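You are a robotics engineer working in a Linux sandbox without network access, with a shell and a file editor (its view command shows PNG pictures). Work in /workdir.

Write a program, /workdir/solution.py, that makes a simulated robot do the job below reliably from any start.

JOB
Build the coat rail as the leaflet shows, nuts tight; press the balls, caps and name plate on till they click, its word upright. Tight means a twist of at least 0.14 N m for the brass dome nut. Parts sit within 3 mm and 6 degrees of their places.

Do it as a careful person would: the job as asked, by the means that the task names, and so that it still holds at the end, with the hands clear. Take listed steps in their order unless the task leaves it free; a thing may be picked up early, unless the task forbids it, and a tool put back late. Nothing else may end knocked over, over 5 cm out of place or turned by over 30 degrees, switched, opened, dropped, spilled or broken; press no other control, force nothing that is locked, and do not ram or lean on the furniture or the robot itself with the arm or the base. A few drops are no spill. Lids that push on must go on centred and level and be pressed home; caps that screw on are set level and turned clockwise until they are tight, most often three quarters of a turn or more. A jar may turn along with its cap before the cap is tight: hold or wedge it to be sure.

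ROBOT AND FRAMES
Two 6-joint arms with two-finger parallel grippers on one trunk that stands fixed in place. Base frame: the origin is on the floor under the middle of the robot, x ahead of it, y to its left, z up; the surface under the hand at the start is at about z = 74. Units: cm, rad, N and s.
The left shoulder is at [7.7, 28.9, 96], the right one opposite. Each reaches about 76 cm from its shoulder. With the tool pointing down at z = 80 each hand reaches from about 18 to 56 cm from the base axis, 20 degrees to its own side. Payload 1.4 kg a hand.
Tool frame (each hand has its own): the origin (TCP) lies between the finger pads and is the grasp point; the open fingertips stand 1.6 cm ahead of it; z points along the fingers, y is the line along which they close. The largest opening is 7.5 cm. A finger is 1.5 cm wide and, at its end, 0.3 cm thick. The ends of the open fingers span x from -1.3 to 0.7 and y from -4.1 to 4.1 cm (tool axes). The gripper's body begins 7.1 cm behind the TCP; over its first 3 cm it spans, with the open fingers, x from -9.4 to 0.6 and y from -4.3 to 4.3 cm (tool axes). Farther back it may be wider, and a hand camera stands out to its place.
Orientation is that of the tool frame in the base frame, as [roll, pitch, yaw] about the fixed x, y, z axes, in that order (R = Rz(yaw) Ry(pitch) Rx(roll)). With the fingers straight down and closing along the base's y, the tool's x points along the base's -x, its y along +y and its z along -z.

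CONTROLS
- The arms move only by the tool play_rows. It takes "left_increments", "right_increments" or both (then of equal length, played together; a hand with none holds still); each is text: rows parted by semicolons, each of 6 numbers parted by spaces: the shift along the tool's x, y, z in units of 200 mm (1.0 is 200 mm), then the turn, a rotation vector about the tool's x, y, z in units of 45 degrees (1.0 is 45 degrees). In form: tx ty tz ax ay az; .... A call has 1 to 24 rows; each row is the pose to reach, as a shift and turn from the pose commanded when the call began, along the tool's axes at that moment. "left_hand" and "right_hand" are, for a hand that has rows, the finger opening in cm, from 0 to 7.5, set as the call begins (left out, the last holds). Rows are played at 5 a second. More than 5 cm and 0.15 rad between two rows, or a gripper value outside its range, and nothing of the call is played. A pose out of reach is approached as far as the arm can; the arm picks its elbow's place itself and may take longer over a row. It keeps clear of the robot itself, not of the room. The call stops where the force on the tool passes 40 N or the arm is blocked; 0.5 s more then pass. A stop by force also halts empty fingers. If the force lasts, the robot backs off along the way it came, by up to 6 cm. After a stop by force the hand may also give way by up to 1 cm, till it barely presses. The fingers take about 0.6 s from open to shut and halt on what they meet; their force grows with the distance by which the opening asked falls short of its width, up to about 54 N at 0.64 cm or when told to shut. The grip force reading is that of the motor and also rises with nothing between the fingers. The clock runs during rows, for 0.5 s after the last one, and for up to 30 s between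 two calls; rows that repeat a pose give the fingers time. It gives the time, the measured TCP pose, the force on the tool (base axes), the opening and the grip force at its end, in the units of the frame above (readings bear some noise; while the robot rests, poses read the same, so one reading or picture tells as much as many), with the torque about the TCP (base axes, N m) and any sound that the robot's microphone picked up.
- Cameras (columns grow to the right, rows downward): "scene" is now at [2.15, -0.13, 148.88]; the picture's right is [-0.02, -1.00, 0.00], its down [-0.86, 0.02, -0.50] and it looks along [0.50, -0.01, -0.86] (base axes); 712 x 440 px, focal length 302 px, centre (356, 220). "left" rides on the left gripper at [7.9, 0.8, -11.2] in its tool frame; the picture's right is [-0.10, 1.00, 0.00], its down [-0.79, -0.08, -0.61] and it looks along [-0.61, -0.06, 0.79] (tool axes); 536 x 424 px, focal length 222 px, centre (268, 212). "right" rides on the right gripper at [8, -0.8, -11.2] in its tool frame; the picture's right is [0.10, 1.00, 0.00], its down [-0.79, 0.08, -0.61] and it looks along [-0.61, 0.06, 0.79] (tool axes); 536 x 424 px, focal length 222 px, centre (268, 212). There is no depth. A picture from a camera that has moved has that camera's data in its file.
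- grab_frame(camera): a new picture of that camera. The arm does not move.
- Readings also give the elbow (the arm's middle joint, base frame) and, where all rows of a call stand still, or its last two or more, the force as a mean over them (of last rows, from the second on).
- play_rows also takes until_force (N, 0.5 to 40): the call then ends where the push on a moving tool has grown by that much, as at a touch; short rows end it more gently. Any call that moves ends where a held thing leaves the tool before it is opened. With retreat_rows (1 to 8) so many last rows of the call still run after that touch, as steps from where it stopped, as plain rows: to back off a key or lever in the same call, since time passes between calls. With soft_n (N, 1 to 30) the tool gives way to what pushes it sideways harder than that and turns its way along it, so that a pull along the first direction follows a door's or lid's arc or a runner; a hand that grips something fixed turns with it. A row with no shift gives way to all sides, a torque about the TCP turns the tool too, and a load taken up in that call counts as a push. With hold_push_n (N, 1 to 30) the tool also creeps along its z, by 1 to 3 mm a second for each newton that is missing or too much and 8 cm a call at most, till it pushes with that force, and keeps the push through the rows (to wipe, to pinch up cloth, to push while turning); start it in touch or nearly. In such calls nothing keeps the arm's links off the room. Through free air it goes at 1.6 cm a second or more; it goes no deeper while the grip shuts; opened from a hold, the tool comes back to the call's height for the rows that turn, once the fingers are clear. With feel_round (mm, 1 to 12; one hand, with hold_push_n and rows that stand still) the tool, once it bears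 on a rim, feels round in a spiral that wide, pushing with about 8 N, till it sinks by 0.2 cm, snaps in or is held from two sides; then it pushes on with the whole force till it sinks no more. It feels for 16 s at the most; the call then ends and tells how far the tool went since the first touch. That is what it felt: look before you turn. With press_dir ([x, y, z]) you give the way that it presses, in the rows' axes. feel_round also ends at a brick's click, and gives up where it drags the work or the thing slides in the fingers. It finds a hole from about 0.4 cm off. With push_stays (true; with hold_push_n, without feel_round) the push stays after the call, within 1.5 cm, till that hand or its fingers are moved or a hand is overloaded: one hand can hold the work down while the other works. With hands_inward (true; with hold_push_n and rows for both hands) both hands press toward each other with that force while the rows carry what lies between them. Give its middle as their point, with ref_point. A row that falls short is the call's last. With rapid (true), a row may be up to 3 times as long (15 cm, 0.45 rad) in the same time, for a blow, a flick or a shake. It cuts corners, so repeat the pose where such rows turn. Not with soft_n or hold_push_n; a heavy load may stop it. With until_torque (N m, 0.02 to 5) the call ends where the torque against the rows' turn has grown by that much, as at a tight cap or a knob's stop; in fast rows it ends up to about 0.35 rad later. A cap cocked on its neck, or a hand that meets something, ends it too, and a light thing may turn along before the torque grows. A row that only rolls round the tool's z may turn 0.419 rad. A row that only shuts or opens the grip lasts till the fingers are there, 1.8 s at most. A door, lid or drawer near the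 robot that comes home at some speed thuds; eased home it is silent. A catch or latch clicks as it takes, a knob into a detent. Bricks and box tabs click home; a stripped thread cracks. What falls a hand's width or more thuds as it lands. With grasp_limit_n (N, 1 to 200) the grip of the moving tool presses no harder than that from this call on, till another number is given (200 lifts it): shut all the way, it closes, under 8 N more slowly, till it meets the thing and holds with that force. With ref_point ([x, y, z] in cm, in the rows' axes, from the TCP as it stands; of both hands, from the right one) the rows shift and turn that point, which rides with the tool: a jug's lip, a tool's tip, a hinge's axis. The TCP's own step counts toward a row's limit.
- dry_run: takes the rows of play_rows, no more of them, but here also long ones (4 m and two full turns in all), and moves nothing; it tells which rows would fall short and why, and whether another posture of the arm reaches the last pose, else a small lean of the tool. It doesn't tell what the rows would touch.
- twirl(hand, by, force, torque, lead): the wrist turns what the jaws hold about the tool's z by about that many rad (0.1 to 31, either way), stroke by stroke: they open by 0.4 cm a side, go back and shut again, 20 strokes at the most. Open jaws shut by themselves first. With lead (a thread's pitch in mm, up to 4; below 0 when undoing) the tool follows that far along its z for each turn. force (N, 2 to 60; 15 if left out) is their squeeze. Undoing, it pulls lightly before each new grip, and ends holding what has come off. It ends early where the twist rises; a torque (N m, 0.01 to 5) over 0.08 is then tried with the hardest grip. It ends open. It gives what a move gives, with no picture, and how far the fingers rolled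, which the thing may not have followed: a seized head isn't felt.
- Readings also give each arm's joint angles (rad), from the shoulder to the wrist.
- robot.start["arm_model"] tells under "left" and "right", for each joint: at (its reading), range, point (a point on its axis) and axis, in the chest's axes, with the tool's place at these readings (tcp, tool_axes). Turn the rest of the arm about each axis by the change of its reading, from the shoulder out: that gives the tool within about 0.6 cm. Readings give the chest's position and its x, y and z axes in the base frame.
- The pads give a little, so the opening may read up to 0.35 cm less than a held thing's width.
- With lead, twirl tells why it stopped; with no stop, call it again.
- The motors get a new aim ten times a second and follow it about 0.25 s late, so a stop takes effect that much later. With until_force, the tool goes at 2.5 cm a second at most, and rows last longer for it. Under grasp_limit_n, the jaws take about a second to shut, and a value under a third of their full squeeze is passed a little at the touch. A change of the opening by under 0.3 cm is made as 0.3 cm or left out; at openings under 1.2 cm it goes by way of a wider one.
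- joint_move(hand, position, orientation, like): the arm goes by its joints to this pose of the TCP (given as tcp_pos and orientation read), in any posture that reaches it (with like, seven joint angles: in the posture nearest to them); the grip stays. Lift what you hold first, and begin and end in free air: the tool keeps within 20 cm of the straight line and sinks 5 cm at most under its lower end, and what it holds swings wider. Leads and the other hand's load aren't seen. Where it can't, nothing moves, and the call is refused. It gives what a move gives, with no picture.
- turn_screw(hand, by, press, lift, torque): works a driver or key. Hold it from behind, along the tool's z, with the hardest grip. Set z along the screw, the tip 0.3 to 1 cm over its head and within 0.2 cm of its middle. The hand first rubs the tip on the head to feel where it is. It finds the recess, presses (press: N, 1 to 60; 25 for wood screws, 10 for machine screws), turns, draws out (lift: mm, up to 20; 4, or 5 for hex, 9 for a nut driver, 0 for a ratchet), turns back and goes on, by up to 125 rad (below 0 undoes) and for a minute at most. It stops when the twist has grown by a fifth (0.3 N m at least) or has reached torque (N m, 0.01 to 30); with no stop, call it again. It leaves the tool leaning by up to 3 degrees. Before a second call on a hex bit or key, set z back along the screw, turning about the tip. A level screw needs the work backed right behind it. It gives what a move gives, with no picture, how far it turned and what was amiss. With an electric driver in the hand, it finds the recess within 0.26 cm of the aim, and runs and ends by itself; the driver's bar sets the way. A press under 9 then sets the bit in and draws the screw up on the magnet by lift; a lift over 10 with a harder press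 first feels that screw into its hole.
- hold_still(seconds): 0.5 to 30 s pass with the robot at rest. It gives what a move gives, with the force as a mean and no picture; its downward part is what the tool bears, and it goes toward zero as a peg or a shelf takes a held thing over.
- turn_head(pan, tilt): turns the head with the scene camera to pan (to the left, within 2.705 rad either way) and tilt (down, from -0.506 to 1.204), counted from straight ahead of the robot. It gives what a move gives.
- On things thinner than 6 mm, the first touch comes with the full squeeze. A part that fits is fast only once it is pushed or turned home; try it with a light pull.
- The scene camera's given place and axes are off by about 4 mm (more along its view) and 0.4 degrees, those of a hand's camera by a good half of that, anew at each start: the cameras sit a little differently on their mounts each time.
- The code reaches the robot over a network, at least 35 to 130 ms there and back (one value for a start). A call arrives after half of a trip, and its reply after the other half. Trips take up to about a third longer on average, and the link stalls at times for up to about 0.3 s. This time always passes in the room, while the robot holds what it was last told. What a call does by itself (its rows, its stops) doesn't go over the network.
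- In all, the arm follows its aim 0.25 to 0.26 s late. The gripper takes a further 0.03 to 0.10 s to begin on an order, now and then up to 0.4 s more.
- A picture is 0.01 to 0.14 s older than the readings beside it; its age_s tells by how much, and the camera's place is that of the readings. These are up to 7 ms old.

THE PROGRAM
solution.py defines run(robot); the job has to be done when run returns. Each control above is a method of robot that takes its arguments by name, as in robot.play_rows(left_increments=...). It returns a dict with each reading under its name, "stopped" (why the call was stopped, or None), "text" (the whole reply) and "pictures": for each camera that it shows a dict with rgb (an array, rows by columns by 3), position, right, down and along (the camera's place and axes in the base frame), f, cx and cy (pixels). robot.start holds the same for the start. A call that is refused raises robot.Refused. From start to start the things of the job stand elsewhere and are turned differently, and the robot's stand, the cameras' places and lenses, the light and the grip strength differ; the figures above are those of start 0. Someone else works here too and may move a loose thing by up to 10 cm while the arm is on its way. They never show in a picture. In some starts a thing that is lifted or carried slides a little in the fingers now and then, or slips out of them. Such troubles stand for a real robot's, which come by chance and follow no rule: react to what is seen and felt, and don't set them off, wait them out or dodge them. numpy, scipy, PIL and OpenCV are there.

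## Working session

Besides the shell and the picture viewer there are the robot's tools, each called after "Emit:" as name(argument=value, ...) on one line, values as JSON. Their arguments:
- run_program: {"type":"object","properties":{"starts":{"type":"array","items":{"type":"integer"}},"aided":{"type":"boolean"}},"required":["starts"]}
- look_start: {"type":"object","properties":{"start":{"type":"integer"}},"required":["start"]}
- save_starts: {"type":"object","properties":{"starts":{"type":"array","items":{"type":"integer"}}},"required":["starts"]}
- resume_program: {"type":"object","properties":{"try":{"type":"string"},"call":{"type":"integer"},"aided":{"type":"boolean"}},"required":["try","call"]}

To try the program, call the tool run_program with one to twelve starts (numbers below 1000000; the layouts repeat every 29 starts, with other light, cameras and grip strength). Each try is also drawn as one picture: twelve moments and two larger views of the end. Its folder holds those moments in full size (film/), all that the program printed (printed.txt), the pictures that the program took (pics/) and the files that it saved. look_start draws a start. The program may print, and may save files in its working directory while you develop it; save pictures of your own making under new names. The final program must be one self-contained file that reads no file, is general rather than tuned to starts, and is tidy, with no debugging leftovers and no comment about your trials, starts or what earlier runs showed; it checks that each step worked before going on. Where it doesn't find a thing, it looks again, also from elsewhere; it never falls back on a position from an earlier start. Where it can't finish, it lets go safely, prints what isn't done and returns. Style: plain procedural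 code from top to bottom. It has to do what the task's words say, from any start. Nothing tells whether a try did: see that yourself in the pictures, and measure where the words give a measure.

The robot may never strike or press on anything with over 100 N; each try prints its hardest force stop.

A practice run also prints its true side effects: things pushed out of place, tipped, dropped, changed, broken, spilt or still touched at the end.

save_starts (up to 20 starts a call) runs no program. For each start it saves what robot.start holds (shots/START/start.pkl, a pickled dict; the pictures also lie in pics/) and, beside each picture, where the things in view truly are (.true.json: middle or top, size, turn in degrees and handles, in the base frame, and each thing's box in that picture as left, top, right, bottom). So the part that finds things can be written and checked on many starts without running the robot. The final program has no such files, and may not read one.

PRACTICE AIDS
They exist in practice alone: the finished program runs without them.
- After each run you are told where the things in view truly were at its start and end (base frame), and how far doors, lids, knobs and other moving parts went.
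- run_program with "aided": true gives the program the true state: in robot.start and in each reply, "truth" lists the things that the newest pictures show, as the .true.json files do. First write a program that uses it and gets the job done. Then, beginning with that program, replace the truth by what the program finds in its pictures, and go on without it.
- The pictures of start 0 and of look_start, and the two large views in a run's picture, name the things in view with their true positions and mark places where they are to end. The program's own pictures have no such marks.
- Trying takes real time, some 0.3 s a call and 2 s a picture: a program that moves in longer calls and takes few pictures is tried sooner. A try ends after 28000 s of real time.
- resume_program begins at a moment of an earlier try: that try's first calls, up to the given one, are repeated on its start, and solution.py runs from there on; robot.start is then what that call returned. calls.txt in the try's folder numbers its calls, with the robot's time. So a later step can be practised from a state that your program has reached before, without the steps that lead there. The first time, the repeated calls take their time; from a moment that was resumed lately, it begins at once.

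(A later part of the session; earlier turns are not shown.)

```bash
cd /workdir/dev; cat m90_plan.py
```

```text
# ------------------------------------------------------------------- grips

# In the tool frame: where the pads meet a part, the fingers' corners, and spheres
# at the gripper's body and camera, which are the first to touch a floor.
PAD = np.array([-0.1, 0, 1.05])
TIPS = np.array([[0.7, 0, 1.6], [-0.9, 0, 1.6], [-1.3, 0, 1.2]])
BULK = np.array([[-9.4, 4.3, -5.5, 0.5], [-9.4, -4.3, -5.5, 0.5], [8.4, 0, -11.6, 2.4]])
# The turns about its own axis that leave a part as it is, clockwise.
TURNS = {"plate": pose(axes=rot(2, [0, np.pi])), "hook": pose()[None], "name": pose()[None],
         **{kind: pose(axes=rot(2, -np.radians(np.arange(0, 360, 10)))) for kind in ROUND}}


def tip_height(t):
    return apply(t, TIPS)[..., 2].min(-1)


def level_grip(t, floor):
    """Whether the fingers close level and the rest of the hand stays above a floor."""
    return ((apply(t, BULK[:, :3])[..., 2] - BULK[:, 3]).min(-1) > floor) & (np.abs(t[..., 2, 1]) < 0.2)


def grips_on(kind, contact, width, yaws, pitches, low=0.2, cost=0.0, final=True, slant=0.0):
    """Grips round a point of a part, with the fingers at least low above whatever side it rests on."""
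    yaw, pitch = (np.radians(angles).ravel() for angles in np.meshgrid(yaws, pitches))
    t = pose(contact, rot(1, slant) @ pointing(yaw, pitch)) @ pose(-PAD)
    for rest in RESTS[kind]:
        lying = resting(kind, rest, np.zeros(3)) @ t
        rise = np.maximum(low - tip_height(lying), 0)
        t = shifted(t, np.outer(rise * level_grip(lying, -rise), rest[2]))
    grips = np.recarray(len(t), [("pose", float, (4, 4)), ("width", float), ("cost", float), ("final", bool)])
    grips.pose, grips.width, grips.cost = t, width, cost + 0.5 * np.minimum(np.abs(pitch - 0.2), 1)
    grips.final = final & level_grip(t, 0)
    return grips


def all_grips():
    steep, all_round, sideways = np.arange(-30, 51, 10), np.arange(-170, 181, 10), np.r_[-140:-39:10, 60:141:10]
    collar = np.r_[grips_on("hook", HOOK_TIP - [0, 0, 0.2], 1.2, np.arange(0, 360, 22.5), np.arange(-30, 61, 10), 0.1, 1, False),
                   grips_on("hook", HOOK_TIP - [0, 0, 0.1], 1.2, np.arange(0, 360, 10), [66, 70], 0.1, 1.5, False)].view(np.recarray)
    collar.pose[collar.cost > 1.9] @= pose([0, 0, -0.2])
    grips = {
        "plate": [grips_on("plate", [x, 0, 0.2], 3.36, [0], steep, low, abs(x) + cost)
                  for x in (0, -1, 1) for low, cost in ((-0.25, 0), (-0.03, 2.5))],
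        "hook": [grips_on("hook", [-1.9, 0, 0.2], 1.8, [0, 180], steep, -0.03),
                 collar[clearance(collar.pose, hand_balls(1.9), boxes_of(SHAPES["hook"], pose(), 0.9)) > 0.1],
                 grips_on("hook", HOOK_TIP + [0, 0, 0.1], 1.2, [90, 270], sideways, 0.1, 1, False),
                 *(grips_on("hook", HOOK_SPINE[i], 0.95, [90, 270], sideways, 0.1, 2, False, slant) for i, slant in ((6, 0.8), (2, -0.9)))],
        "nut": [grips_on("nut", [0, 0, 0.65], 2.14, [0], all_round)],
        "ball": [grips_on("ball", [0, 0, 0.85], 2.2, [0], all_round, 0.25)],
        "cap": [grips_on("cap", [0, 0, 0.5], 2.05, [0], all_round)],
        "name": [grips_on("name", [0, 0, 0.5], 5.54, [0, 180], all_round),
                 grips_on("name", [0, 0, 0.5], 2.6, [90, 270], steep)]}
    return {kind: np.concatenate(sets).view(np.recarray) for kind, sets in grips.items()}


GRIPS = all_grips()
CRAMPED = 8


def hand_room(tools, opening, boxes, heights=(0.3,), stride=1):
    """How clear the hand is at these heights above tool poses, with a margin round its bulk."""
    balls = hand_balls(opening)[::-stride]
    balls[:, 3] += 0.5 * ramp(balls[:, 2], -1, -10)
    return np.concatenate([clearance(shifted(tools[i:i + 400, None], np.outer(heights, UP)), balls, boxes, 0.6).min(1)
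                           for i in range(0, len(tools), 400)])


def effort(hand, tools, widths, boxes, possible=True, rough=False):
    """How awkward it is to grip at these tool poses: above CRAMPED the fingers may scrape, infinite cannot be done."""
    cost = np.where(np.broadcast_to(possible, tools.shape[:-2]), 0.0, np.inf)
    for height in (0, 2.5):
        which = np.isfinite(cost)
        room = reach_room(hand, shifted(tools[which], height * UP))
        cost[which] += np.where(room > (0.005 if W.held else 0.04), 0.7 * ramp(room, 0.4, 0), np.inf)
    for width in np.unique(widths):
        which = np.isfinite(cost) & (widths == width)
        if which.any():
            loose = hand_room(tools[which], width + 1.6, boxes, stride=3 if rough else 1)
            tight = loose if rough else hand_room(tools[which], width + 0.7, boxes, (0.3, 1.2, 2.4))
            scrape = np.where(tight > (0.12 if rough else -0.75), CRAMPED + 40 * (0.12 - tight), np.inf)
            cost[which] += 2 * ramp(loose, 0.25, -0.2) + np.where(tight > 0.12, 0, scrape)
    return cost


def opening_for(t, width, boxes):
    """How wide to open the fingers round a part at this tool pose."""
    for spare, margin in ((1.5, 0.18), (0.85, 0.05)):
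        if hand_room(t[None], width + spare, boxes, (0.3, 1.2, 2.4))[0] > margin:
            return width + spare
    return width + 0.5


def over(floor, tools):
    """Tool poses raised as far as their fingers would reach below a floor, and by how much."""
    rise = np.maximum(floor - tip_height(tools), 0)
    return shifted(tools, rise[..., None] * UP), rise


def free_strokes(cost):
    """For each turn of a hand about a nut, how many steps it can go on clockwise, and the cost of such strokes.

    No steps at all is the last resort: the fingers straddle the hook and have a few degrees of play."""
    ahead = np.array([np.roll(cost, -i, -1) for i in range(19)])
    steps = np.cumprod(ahead < CRAMPED, 0).sum(0) - 1
    wide = np.where(steps > 2, ahead[:4].max(0) + 20 / np.maximum(steps, 1), np.inf)
    straddling = np.where(np.arange(36) == 0, 10 + cost / 4, np.inf)
    return np.where(wide < straddling, steps, 0), np.minimum(wide, straddling)


def seat_effort(hand, kind, seat, grips, boxes):
    """The costs of fitting a part, for each grip and each turn of the part."""
    tools = over(seat[2, 3], (seat @ TURNS[kind])[None] @ grips.pose[:, None])[0]
    cost = effort(hand, tools, grips.width[:, None], boxes, grips.final[:, None])
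    return free_strokes(cost)[1] if kind == "nut" else cost


def put_effort(hand, places, grips, boxes, rough=False):
    """The tool poses and costs of putting a part on the table, and how far it is left to drop."""
    tools, drop = over(TABLE, places[..., None, :, :] @ grips.pose)
    possible = (drop < 0.33) & level_grip(tools, TABLE) if rough else (drop < 1) & level_grip(tools, TABLE - 1)
    return tools, effort(hand, tools, grips.width, boxes, possible, rough) + 3 * drop + 10 * ramp(drop, 0.33, 1), drop


def free_spots(kind, boxes):
    """Well spread places on the table that have room for a part, and how crowded they are."""
    size = np.linalg.norm((np.concatenate(SHAPES[kind]) - MIDDLE[kind])[:, :2], axis=1).max()
    spots = level_grid(pose([44, 0, TABLE]), 21, 66, 1.5).reshape(-1, 3)
    spots = spots[on_table(spots, size + 3) & (outness(spots) < 56)]
    room = clearance(pose(spots + 0.3 * UP), np.zeros((1, 4)), boxes[1:], size + 6) - size
    liking, chosen = room - 0.03 * np.abs(spots[:, 1]) - 0.05 * spots[:, 0] + W.rng.random(len(room)) * W.whim, []
    liking[room < 1.5] = -np.inf
    while np.isfinite(liking.max()) and len(chosen) < 30:
        chosen.append(liking.argmax())
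        spacing = 5 if abs(spots[chosen[-1], 1]) < 15 else 9
        liking[np.linalg.norm(spots - spots[chosen[-1]], axis=1) < spacing] = -np.inf
    return spots[chosen], ramp(room[chosen], 6, 1)


def staging(part, to_seat, boxes):
    """Ways of putting a part down to take it anew, till it is in a grip that suits its seat.

    Returns the poses on the table, the cost from each on, and the cost from each hand and grip on."""
    kind, grips = part.kind, GRIPS[part.kind]
    overturned = part.pose[2, 2] < 0.4
    rests = np.array(RESTS[kind] if overturned else RESTS[kind][:1])
    leans = np.array([0, 0.22, -0.22] if overturned and kind not in ("plate", "hook") else [0])
    axes = rot(2, np.radians(np.arange(0, 360, 30))) @ rot(1, leans)[:, None] @ rests[:, None, None]
    spots, crowding = free_spots(kind, boxes)
    places = resting(kind, axes, spots[:, None, None, None])
    # The axes are hand, spot, rest, lean, yaw and grip.
    put, drop = map(np.array, zip(*[put_effort(hand, places, grips, boxes, True)[1:] for hand in SIDE]))
    take = np.where(drop < 0.06, put + grips.cost, np.inf)[:, :, :, :1]
    to_put = np.full(to_seat.shape, np.inf)
    for _ in range(4):
        onward = np.where(rests[:, 2:, 2] > 0.9, np.minimum(to_seat, to_put)[:, None], to_put[:, None])
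        rest_of_way = (take + onward[:, None, :, None, None]).min((0, 5))
        if kind in ROUND:
            standing = np.abs(rests[:, 2, 2]) > 0.9
            rest_of_way[:, standing] = rest_of_way[:, standing].min(-1, keepdims=True)
        rest_of_way = rest_of_way + 2.5 + crowding[:, None, None, None] + 3 * np.abs(leans)[:, None]
        to_put = (put + rest_of_way[..., None]).min((1, 2, 3, 4))
    return places.reshape(-1, 4, 4), rest_of_way.ravel(), to_put


def stands_level(part):
    """Whether a part is upright on something flat, and so fit to go straight to its seat."""
    middle = middle_of(part)
    return (part.pose[2, 2] > 0.993 and abs(part.pose[2, 3] - floor_under(part.kind, middle)) < 0.45
            and (part.kind == "plate" or not within(middle, W.rack, np.add(RACK, 0.8))))


def is_on(part, seat):
    """Whether a part lies on its seat, though maybe not yet fast."""
    off = inverse(seat) @ part.pose
    turned = abs(wrap(yaw_of(off) * len(TURNS[part.kind]))) / len(TURNS[part.kind])
    height = 0.45 if part.kind in ("plate", "hook") else 0.9
    return np.hypot(*off[:2, 3]) < 0.6 and abs(off[2, 3]) < height and off[2, 2] > 0.985 and turned < 0.15


def settled(part):
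    """A part's pose, raised out of its floor if it was measured a little too low."""
    lowest = apply(part.pose, np.concatenate(SHAPES[part.kind]))[:, 2].min()
    return shifted(part.pose, np.clip(floor_under(part.kind, middle_of(part)) - lowest, 0, 0.3) * UP)


def take_effort(part, hands, boxes):
    """The tool poses and costs of taking a part, for each hand, each turn of the part and each grip."""
    kind, grips, lying = part.kind, GRIPS[part.kind], settled(part)
    tools = (lying @ TURNS[kind])[:, None] @ grips.pose
    boxes = boxes + (boxes_of(SHAPES[kind], lying, 0.9) if kind == "hook" else [])
    cost = np.array([effort(hand, tools, grips.width, boxes, level_grip(tools, TABLE) & (hand in hands)) for hand in SIDE])
    return tools, cost + grips.cost + 4 * np.abs(tools[..., 2, 1])


def in_the_way(part):
    """The loose parts that lie on a part, or else those that keep the fingers from it."""
    others = [one for one in without(W.parts, part) if np.linalg.norm(middle_of(one) - middle_of(part)) < 25]
    if part.kind in ("plate", "name"):
        riders = [one for one in others if one.kind in ROUND and middle_of(one)[2] > middle_of(part)[2] + 0.2
                  and within(middle_of(one), part.pose, SHAPES[part.kind][0].max(0)[:2] + 0.85)]
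        if riders:
            return riders
    now = take_effort(part, SIDE, obstacles(part))[1].min()
    if now < CRAMPED:
        return []
    tools, free = take_effort(part, SIDE, fixed_boxes())
    _, turned, grip = np.unravel_index(free.argmin(), free.shape)
    return [one for one in others if free.min() + 4 < now and hand_room(
        tools[turned, grip][None], GRIPS[part.kind].width[grip] + 0.7, part_boxes([one]), (0.3, 1.2, 2.4))[0] < 0.12]


def plan(part, seat, hands):
    """The best way to take a part with one of these hands; with no seat it is only to be put aside.

    The plan's places are None if the part can go straight to its seat."""
    kind, grips, boxes = part.kind, GRIPS[part.kind], obstacles(part)
    tools, take = take_effort(part, hands, boxes)
    take += W.rng.random(take.shape) * W.whim
    if not np.isfinite(take).any():
        return None
    to_seat, total = np.zeros((2, len(grips))), np.full(take.shape, np.inf)
    if seat is not None:
        to_seat = np.array([seat_effort(hand, kind, seat, grips, boxes).min(1) for hand in SIDE])
        total = take + to_seat[:, None] if stands_level(part) or is_on(part, seat) else total
    places = onward = None
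    if not total.min() < take.min() + to_seat.min() + 2.5:
        *ways, to_put = staging(part, to_seat, boxes)
        if (take + to_put[:, None]).min() < total.min():
            total, (places, onward) = take + to_put[:, None], ways
    if not np.isfinite(total.min()):
        return None
    hand, turned, grip = np.unravel_index(total.argmin(), total.shape)
    return SimpleNamespace(hand=list(SIDE)[hand], pose=part.pose @ TURNS[kind][turned], grip=grips[grip:grip + 1].copy(),
                           opening=opening_for(tools[turned, grip], grips.width[grip], boxes),
                           places=places, onward=onward, cost=total.min())


# ----------------------------------------- sweeping in what cannot be gripped

def grippable(part):
    """Whether a hand can get at a part, once its loose neighbours are out of the way."""
    poses = [part.pose] + ([tilted(part.kind, middle_of(part), UP)] if part.kind in ROUND else [])
    return any(take_effort(SimpleNamespace(kind=part.kind, pose=t), SIDE, fixed_boxes())[1].min() < 2 * CRAMPED for t in poses)


def sweeps(part, boxes):
    """Straight shifts that bring a part nearer to open table within easy reach, round what is in the way; the best first."""
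    size = 1.1 if part.kind in ROUND else 2.2
    grid = level_grid(pose(middle_of(part) * [1, 1, 0] + (TABLE + 0.3) * UP), 40, 40, 1)
    room = clearance(pose(grid), np.zeros((1, 4)), boxes[1:], 8) - size
    toll = 2 * ramp(room, 2, 0) + 8 * ramp(room, 0.2, -0.6) + 4 * ramp(outness(grid), 67, 74) + 99 * ~on_table(grid, size + 1)
    way = np.where((room > 3) & (outness(grid) < 58) & on_table(grid, 6), 0, 1e4)
    for _ in range(80):
        way = np.minimum(way, ndimage.grey_erosion(way, structure=-np.hypot(*np.mgrid[-1:2, -1:2])) + toll)
    shifts = (rot(2, np.radians(np.arange(0, 360, 15))) @ [1, 0, 0] * np.array([2, 4, 6, 8])[:, None, None]).reshape(-1, 3)
    gain = way[40, 40] - ndimage.map_coordinates(way, 40 + shifts[:, :2].T, order=1) - 0.5 * np.linalg.norm(shifts, axis=1)
    along = shifted(part.pose, shifts[:, None] * np.linspace(0, 1, 9)[:, None])
    free = clearance(along, part_balls(part.kind, pose()), boxes[1:])
    gain[free.min(1) < min(free[0, 0], 0) - 0.1] = 0
    return shifts[np.argsort(-gain)[:(gain > 0).sum()]]


def sweep_pose(hand, part, shift, boxes):
    """The pose from which the shut fingers best shift a part, or None.  They push it, or draw a flat one by its top."""
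    middle, ahead, n = middle_of(part), unit(shift), 800
    low, top = np.sort(apply(settled(part), np.concatenate(SHAPES[part.kind]))[:, 2])[[0, -1]]
    outward = np.arctan2(*(middle - arm_base(hand))[1::-1])
    axes = pointing(outward + W.rng.uniform(-0.5, 0.5, n), W.rng.uniform(0, 1.3, n)) @ rot(2, W.rng.uniform(-1.9, 1.9, n))
    if part.kind in FLAT:
        tips = TIPS @ np.swapaxes(axes, 1, 2)
        t = pose(middle * [1, 1, 0] + (top - 0.4) * UP - tips[np.arange(n), tips[..., 2].argmin(1)], axes)
        cost = axes[:, 2, 2]
    else:
        t, height = pose(middle, axes) @ pose(-PAD), W.rng.uniform(0.25, np.clip(top - low - 0.5, 0.25, 1.5), n)
        tries = shifted(t[:, None], (low + height - tip_height(t))[:, None, None] * UP - np.arange(1, 6.5, 0.3)[:, None] * ahead)
        behind = clearance(tries, hand_balls(0), part_boxes([part])) > 0.3
        t = tries[np.arange(n), behind.argmax(1)]
        cost = np.where(behind.any(1), 0.6 * height - np.abs(axes[..., 1] @ ahead), np.inf)
    paths = shifted(t[:, None], np.r_[[2 * UP], np.outer(np.linspace(0, 1, 5), shift + 0.5 * ahead)])
    reach = reach_room(hand, paths).min(1)
    cost += np.where(reach > 0.02, ramp(reach, 0.3, 0), np.inf)
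    return next((t[i] for i in np.argsort(cost)[:np.isfinite(cost).sum()] if hand_room(paths[i], 0, boxes, (0.4,)).min() > 0.3), None)


FLAT = ["plate", "name"]
```

```bash
cd /workdir/dev; cat m91_handle.py
```

```text
# ------------------------------------------------- taking and putting down

def nearest_hand(point):
    return min(SIDE, key=lambda hand: np.linalg.norm(point - arm_base(hand)))


def measure_neighbours(views, part):
    """Measures the small parts near one, and notes those that the head has missed."""
    view = max(views, key=lambda one: unit(one.pose[:3, 3] - middle_of(part))[2])
    taken = 1 - paint(view, [lathe([(6, -1), (6, 1)])], pose(middle_of(part)))
    if material(part) not in ("red", "green", "blue"):
        taken |= paint(view, SHAPES[part.kind], part.pose, 2)
    known = [one for one in without(W.parts, part) if np.linalg.norm(middle_of(one) - middle_of(part)) < 8]
    for one in known:
        if one.kind in ROUND:
            t, quality = locate(views, one)
            one.pose = t if np.median(quality) > 0.2 else one.pose
        taken |= paint(view, SHAPES[one.kind], one.pose, 2) * (material(one) not in ("red", "green", "blue"))
    for kind in ("nut", "ball"):
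        for one in find_all(view, kind, None, taken)[:2]:
            one.pose, quality = locate(views, one)
            note("   neighbour", kind, middle_of(one), one.score, quality)
            if np.sort(quality)[1] > 0.3 and all(np.linalg.norm(middle_of(one) - middle_of(old)) > 1.3 for old in W.parts):
                W.parts.append(one)


def examine(part, hand):
    """Measures a part and its near neighbours with a hand's camera.  It counts as a mirage unless that works."""
    D.tag = "examine"
    W.mirages.append(part)
    views = look_round(hand, middle_of(part), 3)
    t, quality = locate(views, part)
    note("examine", hand, material(part), middle_of(part), "->", apply(t, MIDDLE[part.kind]), "tilt %.0f yaw %.0f" % (np.degrees(np.arccos(min(t[2, 2], 1))), np.degrees(yaw_of(t))), quality); truth(t, part.kind)
    if np.median(quality) < {"name": 0.5, "plate": 0.15, "hook": 0.15}.get(part.kind, 0.23):
        raise Trouble("a %s is not where it was seen" % part.kind)
    part.pose, part.hand = t, hand
    W.mirages.pop()
    measure_neighbours(views, part)


def confirm(view, kind, colour, seat, spot):
    """Examines what a picture shows of a kind about a spot, till one proves to be such a part.  Returns that."""
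    for _ in range(4):
        found = [part for part in find_parts(view) if (part.kind, part.colour) == (kind, colour)
                 and (spot is None or (part.score > 0.45 and np.linalg.norm(middle_of(part) - spot) < 20))]
        if not found:
            break
        part = min(found, key=lambda one: 80 * ramp(one.score, 0.6, 0.4)
                   + np.linalg.norm(middle_of(one) - seat) * (1 + 3 * W.whim * W.rng.random()))
        W.parts = [one for one in W.parts if one.kind != kind or np.linalg.norm(middle_of(one) - middle_of(part)) > 1]
        W.parts.append(part)
        near = np.linalg.norm((middle_of(part) - arm_base(nearest_hand(seat)))[:2]) < 58
        try:
            examine(part, nearest_hand(seat if near else middle_of(part)))
            return part
        except Trouble as trouble:
            note("MIRAGE", trouble)
            W.parts = without(W.parts, part)
    return None


def find_loose(kind, colour, seat):
    """Finds and measures a loose part: from the head, or else from above the table, first where one was lost."""
    view = look_from_head()
    W.parts = find_parts(view)
    part = confirm(view, kind, colour, seat, None)
    spots = level_grid(W.table @ pose([-13, -4, 0]), 20, 63, 18).reshape(-1, 3)
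    for spot in sorted(spots, key=lambda one: np.linalg.norm(one - W.lost)):
        if part is None:
            D.tag = "sweep"
            try:
                view = look_round(nearest_hand(spot), spot + 2 * UP, 1, True)[0]
            except Trouble:
                continue
            part = confirm(view, kind, colour, seat, spot)
    if part is None:
        W.mirages = []
        raise Trouble("no loose %s is to be seen" % kind)
    return part


def as_seen(view, models, t):
    """A known pose as one more picture shows it: the first joint's backlash shifts it sideways."""
    across = rot(2, view.q[0])
    t, quality = fit([view], models, t, [0.04, 0.15, 0.04, 1e-4, 1e-4, 0.003], (5, 3, 2.5), across, 0)
    return t, quality[0]


def holds():
    """Whether the part that was taken is still between the fingers."""
    return W.held is not None and gap(W.held.hand) > W.held.gap - 0.3


def look_at_held():
    """Takes a picture and measures how the held part sits in the fingers."""
    part = W.held
    view = prepare(grab(part.hand))
    across = rot(2, yaw_of(view.tool @ pose(axes=rot(2, np.pi / 2))) + np.pi / 2)
    spread = [0.06, 0.04, 0.2, 0.01, 0.015 if part.kind in ROUND else 0.04, 1e-4 if part.kind in ROUND else 0.015]
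    t, quality = fit([view], outline(part), view.tool @ part.taken, spread, (7, 4, 2.5), across, 0)
    note("   held", across.T @ (t - view.tool @ part.taken)[:3, 3], across.T @ turn_of(t[:3, :3] @ (view.tool @ part.taken)[:3, :3].T), quality, gap(part.hand))
    if not holds() or (quality[0] < 0.12 and part.kind not in ROUND):
        raise Trouble("the %s has slipped" % part.kind)
    part.in_hand = inverse(view.tool) @ t
    view.free &= 1 - paint(view, SHAPES[part.kind], t, 3)
    return view


def lift(hand, by, opening=None):
    """Moves a hand straight up, as far as it reaches."""
    path = line(aimed(hand), shifted(aimed(hand), by * UP), 0.9)
    path = path[np.cumprod(joint_room(motors_for(hand, path)) > 0) > 0]
    return len(path) > 0 and play(hand, path, opening, free=False)


def let_go(hand):
    """Opens the fingers and lifts them off the held part, which stays where it is."""
    part, W.held = W.held, None
    part.pose = tool(hand) @ part.in_hand
    opening = opening_for(tool(hand), part.grip.width[0], obstacles())
    W.parts.append(part)
    play(hand, [tool(hand)], free=False)
    play(hand, [aimed(hand)], opening, free=False)
    lift(hand, 3)


def grasp(part, way):
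    """Closes the fingers on a part."""
    hand, grip, width = way.hand, way.grip.pose[0], way.grip.width[0]
    travel(hand, shifted(way.pose @ grip, 2.3 * UP), way.opening)
    D.tag = "over"
    t, quality = as_seen(prepare(grab(hand)), outline(part), way.pose)
    note("   over", (t - way.pose)[:3, 3], quality)
    if quality < 0.1:
        raise Trouble("a %s has moved" % part.kind)
    target = t @ grip
    before = force(hand)
    if not play(hand, line(aimed(hand), shifted(target, 0.3 * UP), 0.7)) or force(hand)[2] > max(before[2], 0) + 9:
        raise Trouble("the fingers met something")
    play(hand, [target])
    settle(hand, target, 0.1, PAD, 3)
    note("   down", apply(tool(hand), PAD) - apply(target, PAD), force(hand) - before)
    play(hand, [aimed(hand)] * 2, 0, free=False)
    note("   shut", gap(hand), width)
    if not -0.6 < gap(hand) - width < 0.3:
        play(hand, [aimed(hand)], max(way.opening, gap(hand) + 0.5), free=False)
        raise Trouble("the fingers missed a %s" % part.kind)
    # The fingers draw the part to the middle between them.
    held = inverse(t) @ tool(hand)
    part.taken = part.in_hand = inverse(held @ pose([0, (inverse(held) @ grip)[1, 3], 0]))
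    part.hand, part.gap, part.grip = hand, gap(hand), way.grip
    W.held, W.parts = part, without(W.parts, part)


def is_fast():
    """Whether the held part resists a light pull; if not, it is left a little higher."""
    hand = W.held.hand
    start = tool(hand)
    play(hand, [start], free=False)
    for _ in range(2):
        lift(hand, 0.8)
        note("   pull", (tool(hand) - start)[:3, 3], force(hand))
        if force(hand)[2] < -4.5:
            play(hand, [start], free=False)
            return True
    return False


def lift_off():
    """Lifts the held part, unless it hangs on the rail, which lies loose in its jig."""
    hand = W.held.hand
    if within(tool(hand)[:3, 3], W.rail, JIG) and (W.snapped or is_fast()):
        let_go(hand)
        raise Trouble("a %s is stuck on the rail" % W.parts[-1].kind)
    lift(hand, 3)


def take_up():
    """Lifts the held part and looks how it hangs."""
    lift_off()
    D.tag = "lifted"
    look_at_held()
    W.held.grip.pose = inverse(W.held.in_hand)


def height_over(place):
    return (tool(W.held.hand) @ W.held.in_hand)[2, 3] - place[2, 3]


def lower(place, least, push):
    """Lowers the held part step by step till it meets this force, or is sent to that height over a place.

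    Returns its height there, freed of what the arm gives under the force."""
    hand = W.held.hand
    start, free = aimed(hand), [force(hand)[2]]
    for down in np.arange(0.2, height_over(place) - least + 0.1, 0.2):
        if force(hand)[2] > np.clip(np.median(free), 0, 1) + push:
            break
        free.append(force(hand)[2])
        play(hand, [shifted(start, -down * UP)], free=False)
        note("   lower", down, (tool(hand) @ W.held.in_hand - place)[:3, 3], force(hand))
    return height_over(place) + 0.025 * max(force(hand)[2] - 5, 0)


def put_down(places, onward):
    """Puts the held part on the table in the best of these poses."""
    part, hand = W.held, W.held.hand
    tools, cost, drop = put_effort(hand, places, part.grip, obstacles())
    best = np.argmin(cost[:, 0] + onward)
    if not np.isfinite(cost[best, 0] + onward[best]):
        raise Trouble("there is no room to put a %s down" % part.kind)
    target = tools[best, 0]
    note("   put", places[best, :3, 3], "tilt %.0f" % np.degrees(np.arccos(min(places[best, 2, 2], 1))), cost[best, 0], onward[best], drop[best, 0])
    travel(hand, shifted(target, 2 * UP))
    before = force(hand)
    play(hand, line(aimed(hand), shifted(target, 0.4 * UP), 0.7))
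    lower(target @ part.in_hand, -0.4, 4)
    note("   landed", (tool(hand) - target)[:3, 3], force(hand) - before)
    if not holds():
        raise Trouble("the %s has slipped" % part.kind)
    let_go(hand)
    part.pose = places[best]


def sweep(part):
    """Pushes a part some way toward open table with the shut fingers.  Returns where to, or None if there is no way."""
    boxes = obstacles(part)
    for shift in sweeps(part, boxes)[:30]:
        for hand in sorted(SIDE, key=lambda one: one != nearest_hand(middle_of(part))):
            start = sweep_pose(hand, part, shift, boxes)
            if start is not None:
                note("SWEEP", hand, part.kind, middle_of(part), shift, desc(start), start[:3, 1], tip_height(start))
                travel(hand, shifted(start, 2 * UP), 0)
                play(hand, line(aimed(hand), start, 0.6))
                D.tag = "swept"; grab(hand); note("   at", (tool(hand) - start)[:3, 3], force(hand))
                play(hand, line(aimed(hand), shifted(aimed(hand), shift + 0.5 * unit(shift)), 0.4), free=False, until_force=15)
                grab(hand); note("   to", (tool(hand) - start)[:3, 3], force(hand))
                part.pose = shifted(part.pose, shift)
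                lift(hand, 3)
                return middle_of(part)
    return None


def fetch(part):
    """Sweeps a part in till it can be gripped.  Returns it as it then lies."""
    for _ in range(12):
        place = None if grippable(part) else sweep(part)
        if place is None:
            break
        W.lost = place
        part = find_loose(part.kind, part.colour, place)
    return part


def relay(part, way):
    """Takes a part and puts it down as a plan has it."""
    grasp(part, way)
    take_up()
    put_down(way.places, way.onward)


def plan_or_askew(part, seat, hands):
    """A plan for a part; a round one that lies too awkwardly is taken as if it stood, to be put aside."""
    way = plan(part, seat, hands)
    if way is None and part.kind in ROUND:
        part.pose = tilted(part.kind, middle_of(part), UP)
        way = plan(part, None, hands)
    return way


def approach(part, seat):
    """A plan for taking a part, made after the hand that is to take it has measured it."""
    way = plan_or_askew(part, seat, SIDE)
    if way is not None and way.hand != part.hand:
        examine(part, way.hand)
        way = plan_or_askew(part, seat, [way.hand])
    if way is None:
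        raise Trouble("a %s cannot be gripped" % part.kind)
    note("plan", way.hand, "direct" if way.places is None else "staged", way.cost, way.opening, desc(way.pose @ way.grip.pose[0]), way.grip.width)
    return way


def make_ready(part, seat):
    """Frees a part, and puts it down and takes it anew till it can go straight to its seat.  Returns that last plan."""
    for _ in range(9):
        blockers = in_the_way(part)
        moved = blockers[W.rng.integers(len(blockers))] if blockers else part
        if blockers:
            note("ASIDE", material(moved), middle_of(moved))
            examine(moved, part.hand)
        way = approach(moved, None if blockers else seat)
        if way.places is None:
            return way
        relay(moved, way)
        way = plan(part, seat, SIDE)
        examine(part, way.hand if way else part.hand)
    raise Trouble("a %s cannot be turned upright" % part.kind)
```

```bash
cd /workdir/dev; cat m92_seat.py m93_run.py z2.py d_head.py
```

```text
# ---------------------------------------------------------------- the seats

# Where on its station each kind of part sits (x, z), how far it goes down over its stud,
# pin or clip, and the height below which it is surely over them.
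SEATS = {"plate": (0.5, 0, 1.5, 0.45), "hook": (STUD_X, 0.4, 1.1, 0.27), "nut": (STUD_X, 0.83, 0.67, 0.67),
         "ball": (0, 0, 0.75, 0.4), "cap": (SCREW_X, 0, 0.5, 0.17), "name": (SCREW_X, 0, 0.4, 0.16)}


def fitted(kind, index):
    return next((part for part in W.fitted if (part.kind, part.index) == (kind, index)), None)


def on_rail(kind, index):
    """A seat's pose in the rail's frame."""
    if kind == "ball":
        return fitted("hook", index).on_rail @ pose(HOOK_TIP)
    return pose([SEATS[kind][0], {"cap": SCREWS, "name": [0]}.get(kind, STATIONS)[index], SEATS[kind][1]])


def landmarks(y, span):
    """The bare steel and the plates, nuts and caps near a place along the rail."""
    steel = []
    for piece in STEEL:
        at, level = piece.mean(0), 0
        for part in W.fitted:
            if part.kind != "ball" and abs(part.on_rail[1, 3] - at[1]) < 1:
                level = max(level, {"plate": 0.4, "hook": 0.83}.get(part.kind, 9))
        if abs(at[1] - y) < span and piece[:, 2].max() > level + 0.2:
            steel.append(np.c_[piece[:, :2], np.maximum(piece[:, 2], level), piece[:, 2] > level])
    parts = [(material(part), [apply(on_rail(part.kind, part.index), SHAPES[part.kind][0])]) for part in W.fitted
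             if part.kind in ("plate", "nut", "cap") and abs(part.on_rail[1, 3] - y) < span]
    return parts + ([("steel", steel)] if steel else [])


def look_at_rail(hand, local):
    """Pictures of a place on the rail, freed of the first joint's backlash, and the rail's pose in them."""
    for _ in range(3):
        views = look_round(hand, apply(W.rail @ local, 0.7 * UP), 3)
        t, quality = fit(views, landmarks(local[1, 3], 13), W.rail, [0.25, 0.25, 0.15, 0.002, 0.002, 0.003], (7, 4, 3, 2.5))
        note("   rail", (inverse(W.rail) @ t)[:3, 3], yaw_of(t) - yaw_of(W.rail), quality, np.array([v.swivel for v in views]) * 1e3)
        if np.median(quality) > 0.1:
            for view in views:
                view.pose = pose(arm_base(hand), rot(2, view.swivel)) @ shifted(view.pose, -arm_base(hand))
            return views, t
    raise Trouble("the rail cannot be made out")


def find_seat(hand, kind, index):
    """Measures a seat.  Returns what marks it, the pose of that, and the seat's pose on it."""
    local = on_rail(kind, index)
    D.tag = "side"
    views, frame = look_at_rail(hand, local)
    if kind != "ball":
        return landmarks(local[1, 3], 13), frame, local
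    neck = [("hook", SHAPES["hook"][1:])]
    frame = fit(views, neck, frame @ fitted("hook", index).on_rail, [0.1, 0.1, 0.1, 0.01, 0.01, 0.03], (4, 2.5), slack=5e-4)[0]
    end = [("hook", [np.c_[piece, piece[:, 2] > low]]) for piece, low in ((SHAPES["hook"][-1], 5.5), (HOOK_PIN, 6.1))]
    tip, quality = fit(views, end, frame, [0.06, 0.06, 0.06, 1e-4, 1e-4, 1e-4], (3, 2.5), slack=5e-4)
    note("   tip", apply(inverse(W.rail), apply(frame, HOOK_TIP)), (tip - frame)[:3, 3], quality)
    return neck, frame, inverse(frame) @ pose(apply(tip, HOOK_TIP))


def hover(index, models, frame, local):
    """Brings the held part down to just over its seat by sight.  Returns the seat as the hand sees it."""
    part, hand, kind = W.held, W.held.hand, W.held.kind
    cost = seat_effort(hand, kind, shifted(W.rail @ on_rail(kind, index), 0.2 * UP), part.grip, obstacles())[0]
    if not np.isfinite(cost.min()):
        raise Trouble("the %s is not held fit for its seat" % kind)
    local = local @ TURNS[kind][cost.argmin()]
    ends = {"plate": [(-1.2, 0), (1.2, 0)], "hook": [(-2.4, 0), (0, 0)], "name": [(0, -1.2), (0, 1.2)]}
    points = np.pad(ends.get(kind, [(0, 0)]), ((0, 0), (0, 1)))
    seat, least = frame @ local, SEATS[kind][2] + 0.35
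    above = shifted(seat, (least + 1.5) * UP) @ inverse(part.in_hand)
    travel(hand, true_pose(hand, raised(hand, above, 2.2)))
    play(hand, line(aimed(hand), above, 0.6))
    D.tag = "hover"
    for tries, rise in enumerate([1, 0.6, 0.3, 0] + [0.8, 0.5, 0.25, 0] * 2):
        play(hand, [shifted(seat, (least + rise) * UP) @ inverse(part.in_hand)])
        seen, quality = as_seen(look_at_held(), models, frame)
        seat = seen @ local
        miss = apply(tool(hand) @ part.in_hand, points) - apply(seat, points)
        note("   hover", miss.ravel(), (seen - frame)[:3, 3], quality, desc(tool(hand)))
        if rise == 0 and np.linalg.norm(miss[:, :2], axis=1).max() < 0.08 + 0.01 * tries:
            break
    return seat


def status(what, seat):
    hand = W.held.hand
    note("   " + what, (tool(hand) @ W.held.in_hand - seat)[:3, 3], "F", force(hand), "T", np.array(W.reply[hand + "_torque"]), "gap", gap(hand))
    D.rows.append((what, D.calls, hand, W.held.kind, W.aim[hand], read_pose(hand), force(hand), W.reply[hand + "_torque"]))


def about(t, centre, angles):
    """A pose turned clockwise about an upright axis."""
    return pose(centre, rot(2, -np.asarray(angles))) @ shifted(t, -centre)


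def work_down(seat):
    """Lowers the held part; where it bears too early, taps round with it till it sinks on.

    Returns whether it got down over its stud, pin or clip."""
    hand, kind = W.held.hand, W.held.kind
    start, inward = aimed(hand), np.arctan2(*(arm_base(hand) - seat[:3, 3])[1::-1])
    heights, bias = [], np.zeros(3)
    for tap in range(16):
        if tap:
            wanted = rot(2, inward + 2.4 * (tap - 1)) @ [0.11 * np.sqrt(tap), 0, 0]
            twist = 0 if kind in ROUND else 0.035 * np.sin(1.7 * (tap - 1))
            touch = shifted(about(start, seat[:3, 3], twist), wanted + bias + (aimed(hand) - start)[2, 3] * UP)
            play(hand, [shifted(aimed(hand), 0.9 * UP), *shifted(touch, np.outer([0.9, 0.45], UP))], free=False)
            bias += 0.5 * (wanted - (tool(hand) @ W.held.in_hand - seat)[:3, 3]) * [1, 1, 0]
        heights.append(lower(seat, -0.6, 4))
        status("tap %d %.2f" % (tap, heights[-1]), seat)
        if not holds():
            raise Trouble("the %s has slipped" % kind)
        if W.snapped or heights[-1] < SEATS[kind][3] or (kind == "cap" and heights[-1] < np.median(heights[:-1] or 0) - 0.2):
            return True
    return False


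def catch_clip(seat):
    """Sets the name plate down tilted, draws it till a corner of its hollow catches the clip, and lays it flat.

    Returns whether it sank over the clip."""
    hand, grip = W.held.hand, inverse(W.held.in_hand)
    corners = np.array([(-1, 1, 0), (1, 1, 0), (-1, -1, 0), (1, -1, 0)])
    tilted_over = seat @ pose(0.35 * corners + 0.8 * UP, turn(corners[:, [1, 0, 2]] * [-0.04, 0.12, 0])) @ grip
    cost = effort(hand, shifted(tilted_over, -0.4 * UP), W.held.grip.width, obstacles())
    for i in np.argsort(cost)[:max((cost < cost.min() + 4).sum(), 1)]:
        inward = -seat[:3, :3] @ corners[i]
        play(hand, [shifted(aimed(hand), 0.9 * UP), shifted(tilted_over[i], 0.3 * UP), tilted_over[i]])
        play(hand, [tilted_over[i]])
        height, start = lower(seat, -0.3, 2.5), tool(hand)
        shares = np.minimum(np.arange(8) / 6, 1)
        play(hand, [pushing(hand, shifted(start, 0.45 * k * inward), 3.3 * k * inward - UP) for k in shares], free=False)
        flat = pose((tool(hand) @ W.held.in_hand)[:3, 3] - 0.2 * UP, seat[:3, :3]) @ grip
        play(hand, [pushing(hand, t, 2.2 * inward - 4 * UP) for t in line(tool(hand), flat, 1, 0.04)], free=False)
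        play(hand, [pushing(hand, pose(tool(hand)[:3, 3], flat[:3, :3]), -4 * UP)], free=False)
        status("catch %d %.2f %.2f" % (i, height, height_over(seat)), seat)
        if not holds():
            raise Trouble("the name has slipped")
        if W.snapped or height_over(seat) < height - 0.11:
            return True
    return False


def press_on(seat):
    """Presses a ball, a cap or the name plate home, ever harder.  Returns whether it snapped in."""
    hand = W.held.hand
    if not (catch_clip if W.held.kind == "name" else work_down)(seat):
        return False
    # The wrist gives way across this line, and is led that way to keep the push upright.
    start, stiff = aimed(hand), unit(tool(hand)[:3, :3] @ (HAND + WRIST * UP))
    for _ in range(22):
        if W.snapped or force(hand)[2] > 32 or np.linalg.norm(force(hand)) > 37 or height_over(seat) < -1.2:
            break
        aside = force(hand) * [1, 1, 0]
        if not play(hand, [shifted(aimed(hand), (aside - (aside @ stiff) * stiff) / 30 - 0.25 * UP)], free=False):
            break
        status("push", seat)
    if W.snapped:
        return True
    play(hand, line(aimed(hand), start, 0.7), free=False)
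    let_go(hand)
    raise Trouble("a %s does not snap in" % W.parts[-1].kind)


# How far to either side fingers that straddle a hook can turn.
STRADDLE = 0.115


def turned_from(start, hand):
    """How far a hand is turned clockwise from a pose."""
    return (1 - turn_of(tool(hand)[:3, :3] @ start[:3, :3].T)[2]) % (2 * np.pi) - 1


def screw_on(seat):
    """Starts a nut on its stud and turns it down, stroke by stroke.  Returns whether it got tight."""
    part, hand = W.held, W.held.hand
    turns = pose(seat[:3, 3] + 0.2 * UP, W.rail[:3, :3]) @ TURNS["nut"]
    steps, cost = free_strokes(effort(hand, turns @ inverse(part.in_hand), part.grip.width, obstacles()))
    first = cost.argmin()
    span, ahead = (np.radians(10 * steps[first]), 0) if steps[first] else (2 * STRADDLE, STRADDLE)
    lower(seat, -0.1, 5)
    begun = wrap(yaw_of(turns[first]) + ahead - np.arctan2(-tool(hand)[0, 1], tool(hand)[1, 1]))
    centre = (tool(hand) @ part.in_hand)[:3, 3]
    start, turned, stops = about(tool(hand), centre, -begun), 0, 0
    if begun < 0.3:
        play(hand, [about(aimed(hand), centre, -begun)], free=False)
        begun = 0
    play(hand, about(aimed(hand), centre, np.linspace(0, max(span - begun, 0), int(span / 0.13) + 2)), free=False, until_torque=0.3)
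    status("started %.2f %.2f %.2f" % (span, begun, turned_from(start, hand)), seat)
    if not is_fast():
        return False
    angles = np.linspace(0, span, int(span / 0.26) + 2)
    while turned < 80:
        stroke = about(shifted(start, -min(turned / 63, 0.55) * UP), centre, angles)
        back = stroke[angles < turned_from(start, hand) - 0.05][::-1]
        play(hand, np.r_[[aimed(hand)], back, stroke[:1]], 3.1, free=False, rapid=True)
        opened = turned_from(start, hand)
        if stops:
            play(hand, stroke[:1], 0, free=False)
            slowly = np.arange(0, min(0.65 * span, 0.9), min(0.1 * span, 0.06))
            free = play(hand, about(stroke[0], centre, slowly[1:]), free=False, until_torque=0.2)
        else:
            free = play(hand, np.r_[stroke[[0, 0]], stroke], 0, free=False, rapid=True, until_torque=0.14)
        status("stroke %.1f %.2f %.2f %s" % (turned, opened, turned_from(start, hand), free), seat)
        gained = turned_from(start, hand) - opened
        turned += max(gained, 0.1)
        if not holds():
            raise Trouble("a nut has come off")
        stops = 0 if free else stops + 1
        if stops >= (3 if turned > 30 else 8) and gained < 0.2:
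            return True
    let_go(hand)
    raise Trouble("a nut does not get tight")


def on_seat(kind, index):
    """The part that is seen to lie on a seat, or None."""
    local = on_rail(kind, index)
    part = SimpleNamespace(kind=kind, colour=PLATES[index] if kind == "plate" else None, index=index,
                           hand=nearest_hand(apply(W.rail, local[:3, 3])))
    D.tag = "check"
    for _ in range(3 if W.fast or W.snapped else 1):
        views, frame = look_at_rail(part.hand, local)
        spread = [0.3, 0.3, 0.3, 0.03, 0.03, 1e-4 if kind in ROUND else 0.05]
        part.pose, quality = fit(views, outline(part), frame @ local @ pose(0.2 * UP), spread, (9, 6, 4, 2.5), slack=5e-4)
        part.off = inverse(frame @ local) @ part.pose
        note("check", kind, index, part.off[:3, 3], turn_of(part.off[:3, :3]), quality); truth(part.pose, kind)
        if np.median(quality) > 0.2:
            part.on_rail = local @ part.off
            return part
    W.fast = W.snapped = False
    return None


def is_home(part):
    """Whether a part that lies on its seat is fast and in its place."""
    in_place = np.abs(part.off[:3, 3]).max() < 0.3 and np.linalg.norm(turn_of(part.off[:3, :3])) < 0.15
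    return W.snapped if part.kind in ("ball", "cap", "name") else in_place and (W.fast or part.kind != "nut")


# ------------------------------------------------------------------ the job

FITTING = {"plate": work_down, "hook": work_down, "nut": screw_on, "ball": press_on, "cap": press_on, "name": press_on}
# The leaflet's steps, in their order.
STEPS = [(kind, index) for kind in FITTING for index in range({"cap": 2, "name": 1}.get(kind, 4))]


def recover():
    """Frees the hand after a mishap; what it still holds goes on the table."""
    hand = W.working
    if hand is None:
        return
    W.lost = tool(hand)[:3, 3]
    if not holds():
        W.held = None
        lift(hand, 3)
        return
    part = W.held
    spots, crowding = free_spots(part.kind, obstacles())
    rests = rot(2, np.radians(np.arange(0, 360, 15)))[:, None] @ np.array(RESTS[part.kind])
    places = resting(part.kind, rests, spots[:, None, None])
    try:
        lift_off()
        put_down(places.reshape(-1, 4, 4), (crowding[:, None, None] - places[..., 2, 2]).ravel())
    except Trouble as trouble:
        note("TROUBLE in recover", trouble)
        if holds():
            lower(pose(TABLE * UP), -2, 4)
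            let_go(hand)
        W.held = None


def gather():
    """Brings in the parts that lie behind the rail, while the hands can still pass over it."""
    for seen in [part for part in W.parts if within(middle_of(part), W.rail @ pose([25, 0, 0]), (20, 22))]:
        try:
            part = confirm(look_from_head(), seen.kind, seen.colour, middle_of(seen), middle_of(seen))
            if part is not None:
                part = fetch(part)
                relay(part, approach(part, None))
        except (Trouble, W.robot.Refused) as trouble:
            note("TROUBLE in gather", trouble)
            recover()


def fit_part(kind, index, part):
    """Fits a part to its seat: the one that already lies there, or else a loose one."""
    seat = W.rail @ on_rail(kind, index)
    if part is None:
        part = fetch(find_loose(kind, PLATES[index] if kind == "plate" else None, seat[:3, 3]))
    else:
        W.parts = [one for one in find_parts(look_from_head()) if np.linalg.norm(middle_of(one) - middle_of(part)) > 2] + [part]
        if not is_on(part, seat):
            examine(part, part.hand)
    lies_on = is_on(part, seat)
    way = approach(part, seat) if lies_on else make_ready(part, seat)
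    marks = find_seat(way.hand, kind, index)
    grasp(part, way)
    W.fast = lies_on and FITTING[kind](shifted(way.pose, (seat - way.pose)[2, 3] * UP))
    for _ in range(3):
        if not W.fast:
            take_up()
            seat = hover(index, *marks)
            checkpoint("hover %s %d" % (kind, index))
            W.fast = FITTING[kind](seat)
    if not W.fast:
        raise Trouble("a %s does not go on" % kind)
    let_go(part.hand)


def do_step(kind, index):
    """Tries a step, each time in a somewhat different way, till its part is fast and seen in its place."""
    W.fast, W.snapped, W.mirages, W.lost = False, False, [], W.rail[:3, 3]
    for attempt in range(TRIES):
        W.whim = min(0.4 * attempt, 2)
        try:
            part = on_seat(kind, index) if attempt else None
            if part is None or not is_home(part):
                fit_part(kind, index, part)
                part = on_seat(kind, index)
            if part is None or not is_home(part):
                raise Trouble("the %s does not sit in its place" % kind)
            part.pose = W.rail @ part.on_rail
            W.fitted.append(part)
            return
        except (Trouble, W.robot.Refused) as trouble:
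            note("TROUBLE", trouble)
            last = trouble
            recover()
    raise Trouble(last)


TRIES = 8

def main(robot):
    begin(robot)
    calibrate()
    checkpoint("calibrated")
    failed = []
    for kind, index in STEPS:
        if kind in ("hook", "nut", "ball") and not fitted({"hook": "plate", "nut": "hook", "ball": "nut"}[kind], index):
            continue
        try:
            do_step(kind, index)
        except Trouble as e:
            note("GAVE UP", kind, index, e); failed.append((kind, index))
        checkpoint("done %s %d" % (kind, index))
    park()
    print("failed", failed)

def run(robot):
    harness(robot, main)


import pickle, time, os, sys, traceback
np.set_printoptions(precision=3, suppress=True, linewidth=200)
D = SimpleNamespace(calls=0, log=None, views=[], rows=[], t0=time.time())


def note(*a):
    if D.log is None:
        D.log = open("log.txt", "a") if "/runs/" in os.getcwd() else sys.stdout
    clock = W.reply["clock"] if hasattr(W, "reply") else 0
    print("[%d %.0f]" % (D.calls, clock), *[("%.3f" % x if isinstance(x, float) else x) for x in a], file=D.log, flush=True)


class _Proxy:
    def __init__(self, robot):
        self._r, self.start, self.Refused = robot, robot.start, robot.Refused

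    def __getattr__(self, name):
        f = getattr(self._r, name)

        def call(**k):
            r = f(**k)
            D.calls += 1
            ex = [l for l in r["text"].split("\n") if not l.startswith(("clock", "left_", "right_", "chest", "head pan", "left joints allow", "right joints allow", "taken", "hardest press", "stops so far"))]
            if ex and name != "grab_frame":
                note("   >>", name, {a: b for a, b in k.items() if "increments" not in a}, ex)
            if r.get("truth"):
                D.truth = r["truth"]
            return r
        return call


_grab = grab


def grab(camera):
    v = _grab(camera)
    v.n = len(D.views)
    v.tag = getattr(D, "tag", "")
    v.truth = getattr(D, "truth", None)
    D.views.append({k: x for k, x in vars(v).items() if k != "rgb"})
    v.errors = D.views[-1]["errors"] = dict(W.errors)
    return v


def desc(t):
    return 'yaw %.0f pitch %.0f' % (np.degrees(np.arctan2(-t[0, 1], t[1, 1])), np.degrees(np.arctan2(-t[2, 0], -t[2, 2])))


def truth(t, kind):
    c = apply(t, MIDDLE[kind])
    T = [a for a in getattr(D, "truth", None) or [] if dict(plate="back", name="name").get(kind, kind) in a["name"]]
    if T:
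        a = min(T, key=lambda a: np.linalg.norm(a["centre"] - c))
        note("      truth", a["centre"], "err", (c - a["centre"]).round(2), "yaw", a["yaw"], "tilt", a["tilt"])


def checkpoint(name):
    os.makedirs("ck", exist_ok=True)
    state = {k: x for k, x in vars(W).items() if k not in ("robot", "reply")}
    state["reply"] = {k: x for k, x in W.reply.items() if k != "pictures"}
    pickle.dump(state, open("ck/%d.pkl" % D.calls, "wb"))
    if name.startswith("done"):
        pickle.dump(D.views, open("views.pkl", "wb"))
    note("CHECKPOINT", name, "call", D.calls, "cpu %.0f real %.0f" % (time.process_time(), time.time() - D.t0))


def restore(robot, run, call):
    near = max(c for c in (int(f[:-4]) for f in os.listdir("/workdir/runs/%s/ck" % run)) if c <= call)
    W.rng, W.whim, W.mirages, W.snapped = np.random.default_rng(0), 0.0, [], False
    vars(W).update(pickle.load(open("/workdir/runs/%s/ck/%d.pkl" % (run, near), "rb")))
    W.robot = robot
    if "left_tcp_pos" in robot.start:
        was, W.reply = W.reply, robot.start
        for hand in SIDE:
            if near != call or np.abs(np.subtract(was[hand + "_tcp_pos"], W.reply[hand + "_tcp_pos"])).max() > 0.4:
                W.aim[hand] = read_pose(hand)
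    D.calls = call


def harness(robot, main):
    try:
        main(_Proxy(robot))
    except Exception:
        note(traceback.format_exc())
        print("CRASH", traceback.format_exc()[-300:])
    finally:
        pickle.dump(D.views, open("views.pkl", "wb"))
        pickle.dump(D.rows, open("rows.pkl", "wb"))
        note("END cpu %.0f real %.0f" % (time.process_time(), time.time() - D.t0))


def load_views(run, which=None):
    import glob
    meta = pickle.load(open("/workdir/runs/%s/views.pkl" % run, "rb"))
    files = [f for f in sorted(glob.glob("/workdir/runs/%s/pics/*.png" % run), key=lambda f: int(os.path.basename(f).split("_")[0])) if not os.path.basename(f).startswith("000")]
    files = files[len(files) - len(meta):]
    out = []
    for i, (m, f) in enumerate(zip(meta, files)):
        if which is None or i in which:
            v = SimpleNamespace(**m)
            v.rgb, v.file = cv2.imread(f)[:, :, ::-1].copy(), f
            out.append(v)
    return out


def load_state(run, call=None):
    W.rng, W.whim, W.mirages, W.snapped = np.random.default_rng(0), 0.0, [], False
    calls = sorted(int(f[:-4]) for f in os.listdir("/workdir/runs/%s/ck" % run))
    vars(W).update(pickle.load(open("/workdir/runs/%s/ck/%d.pkl" % (run, calls[0] if call is None else calls[call] if call < 0 else call), "rb")))
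```

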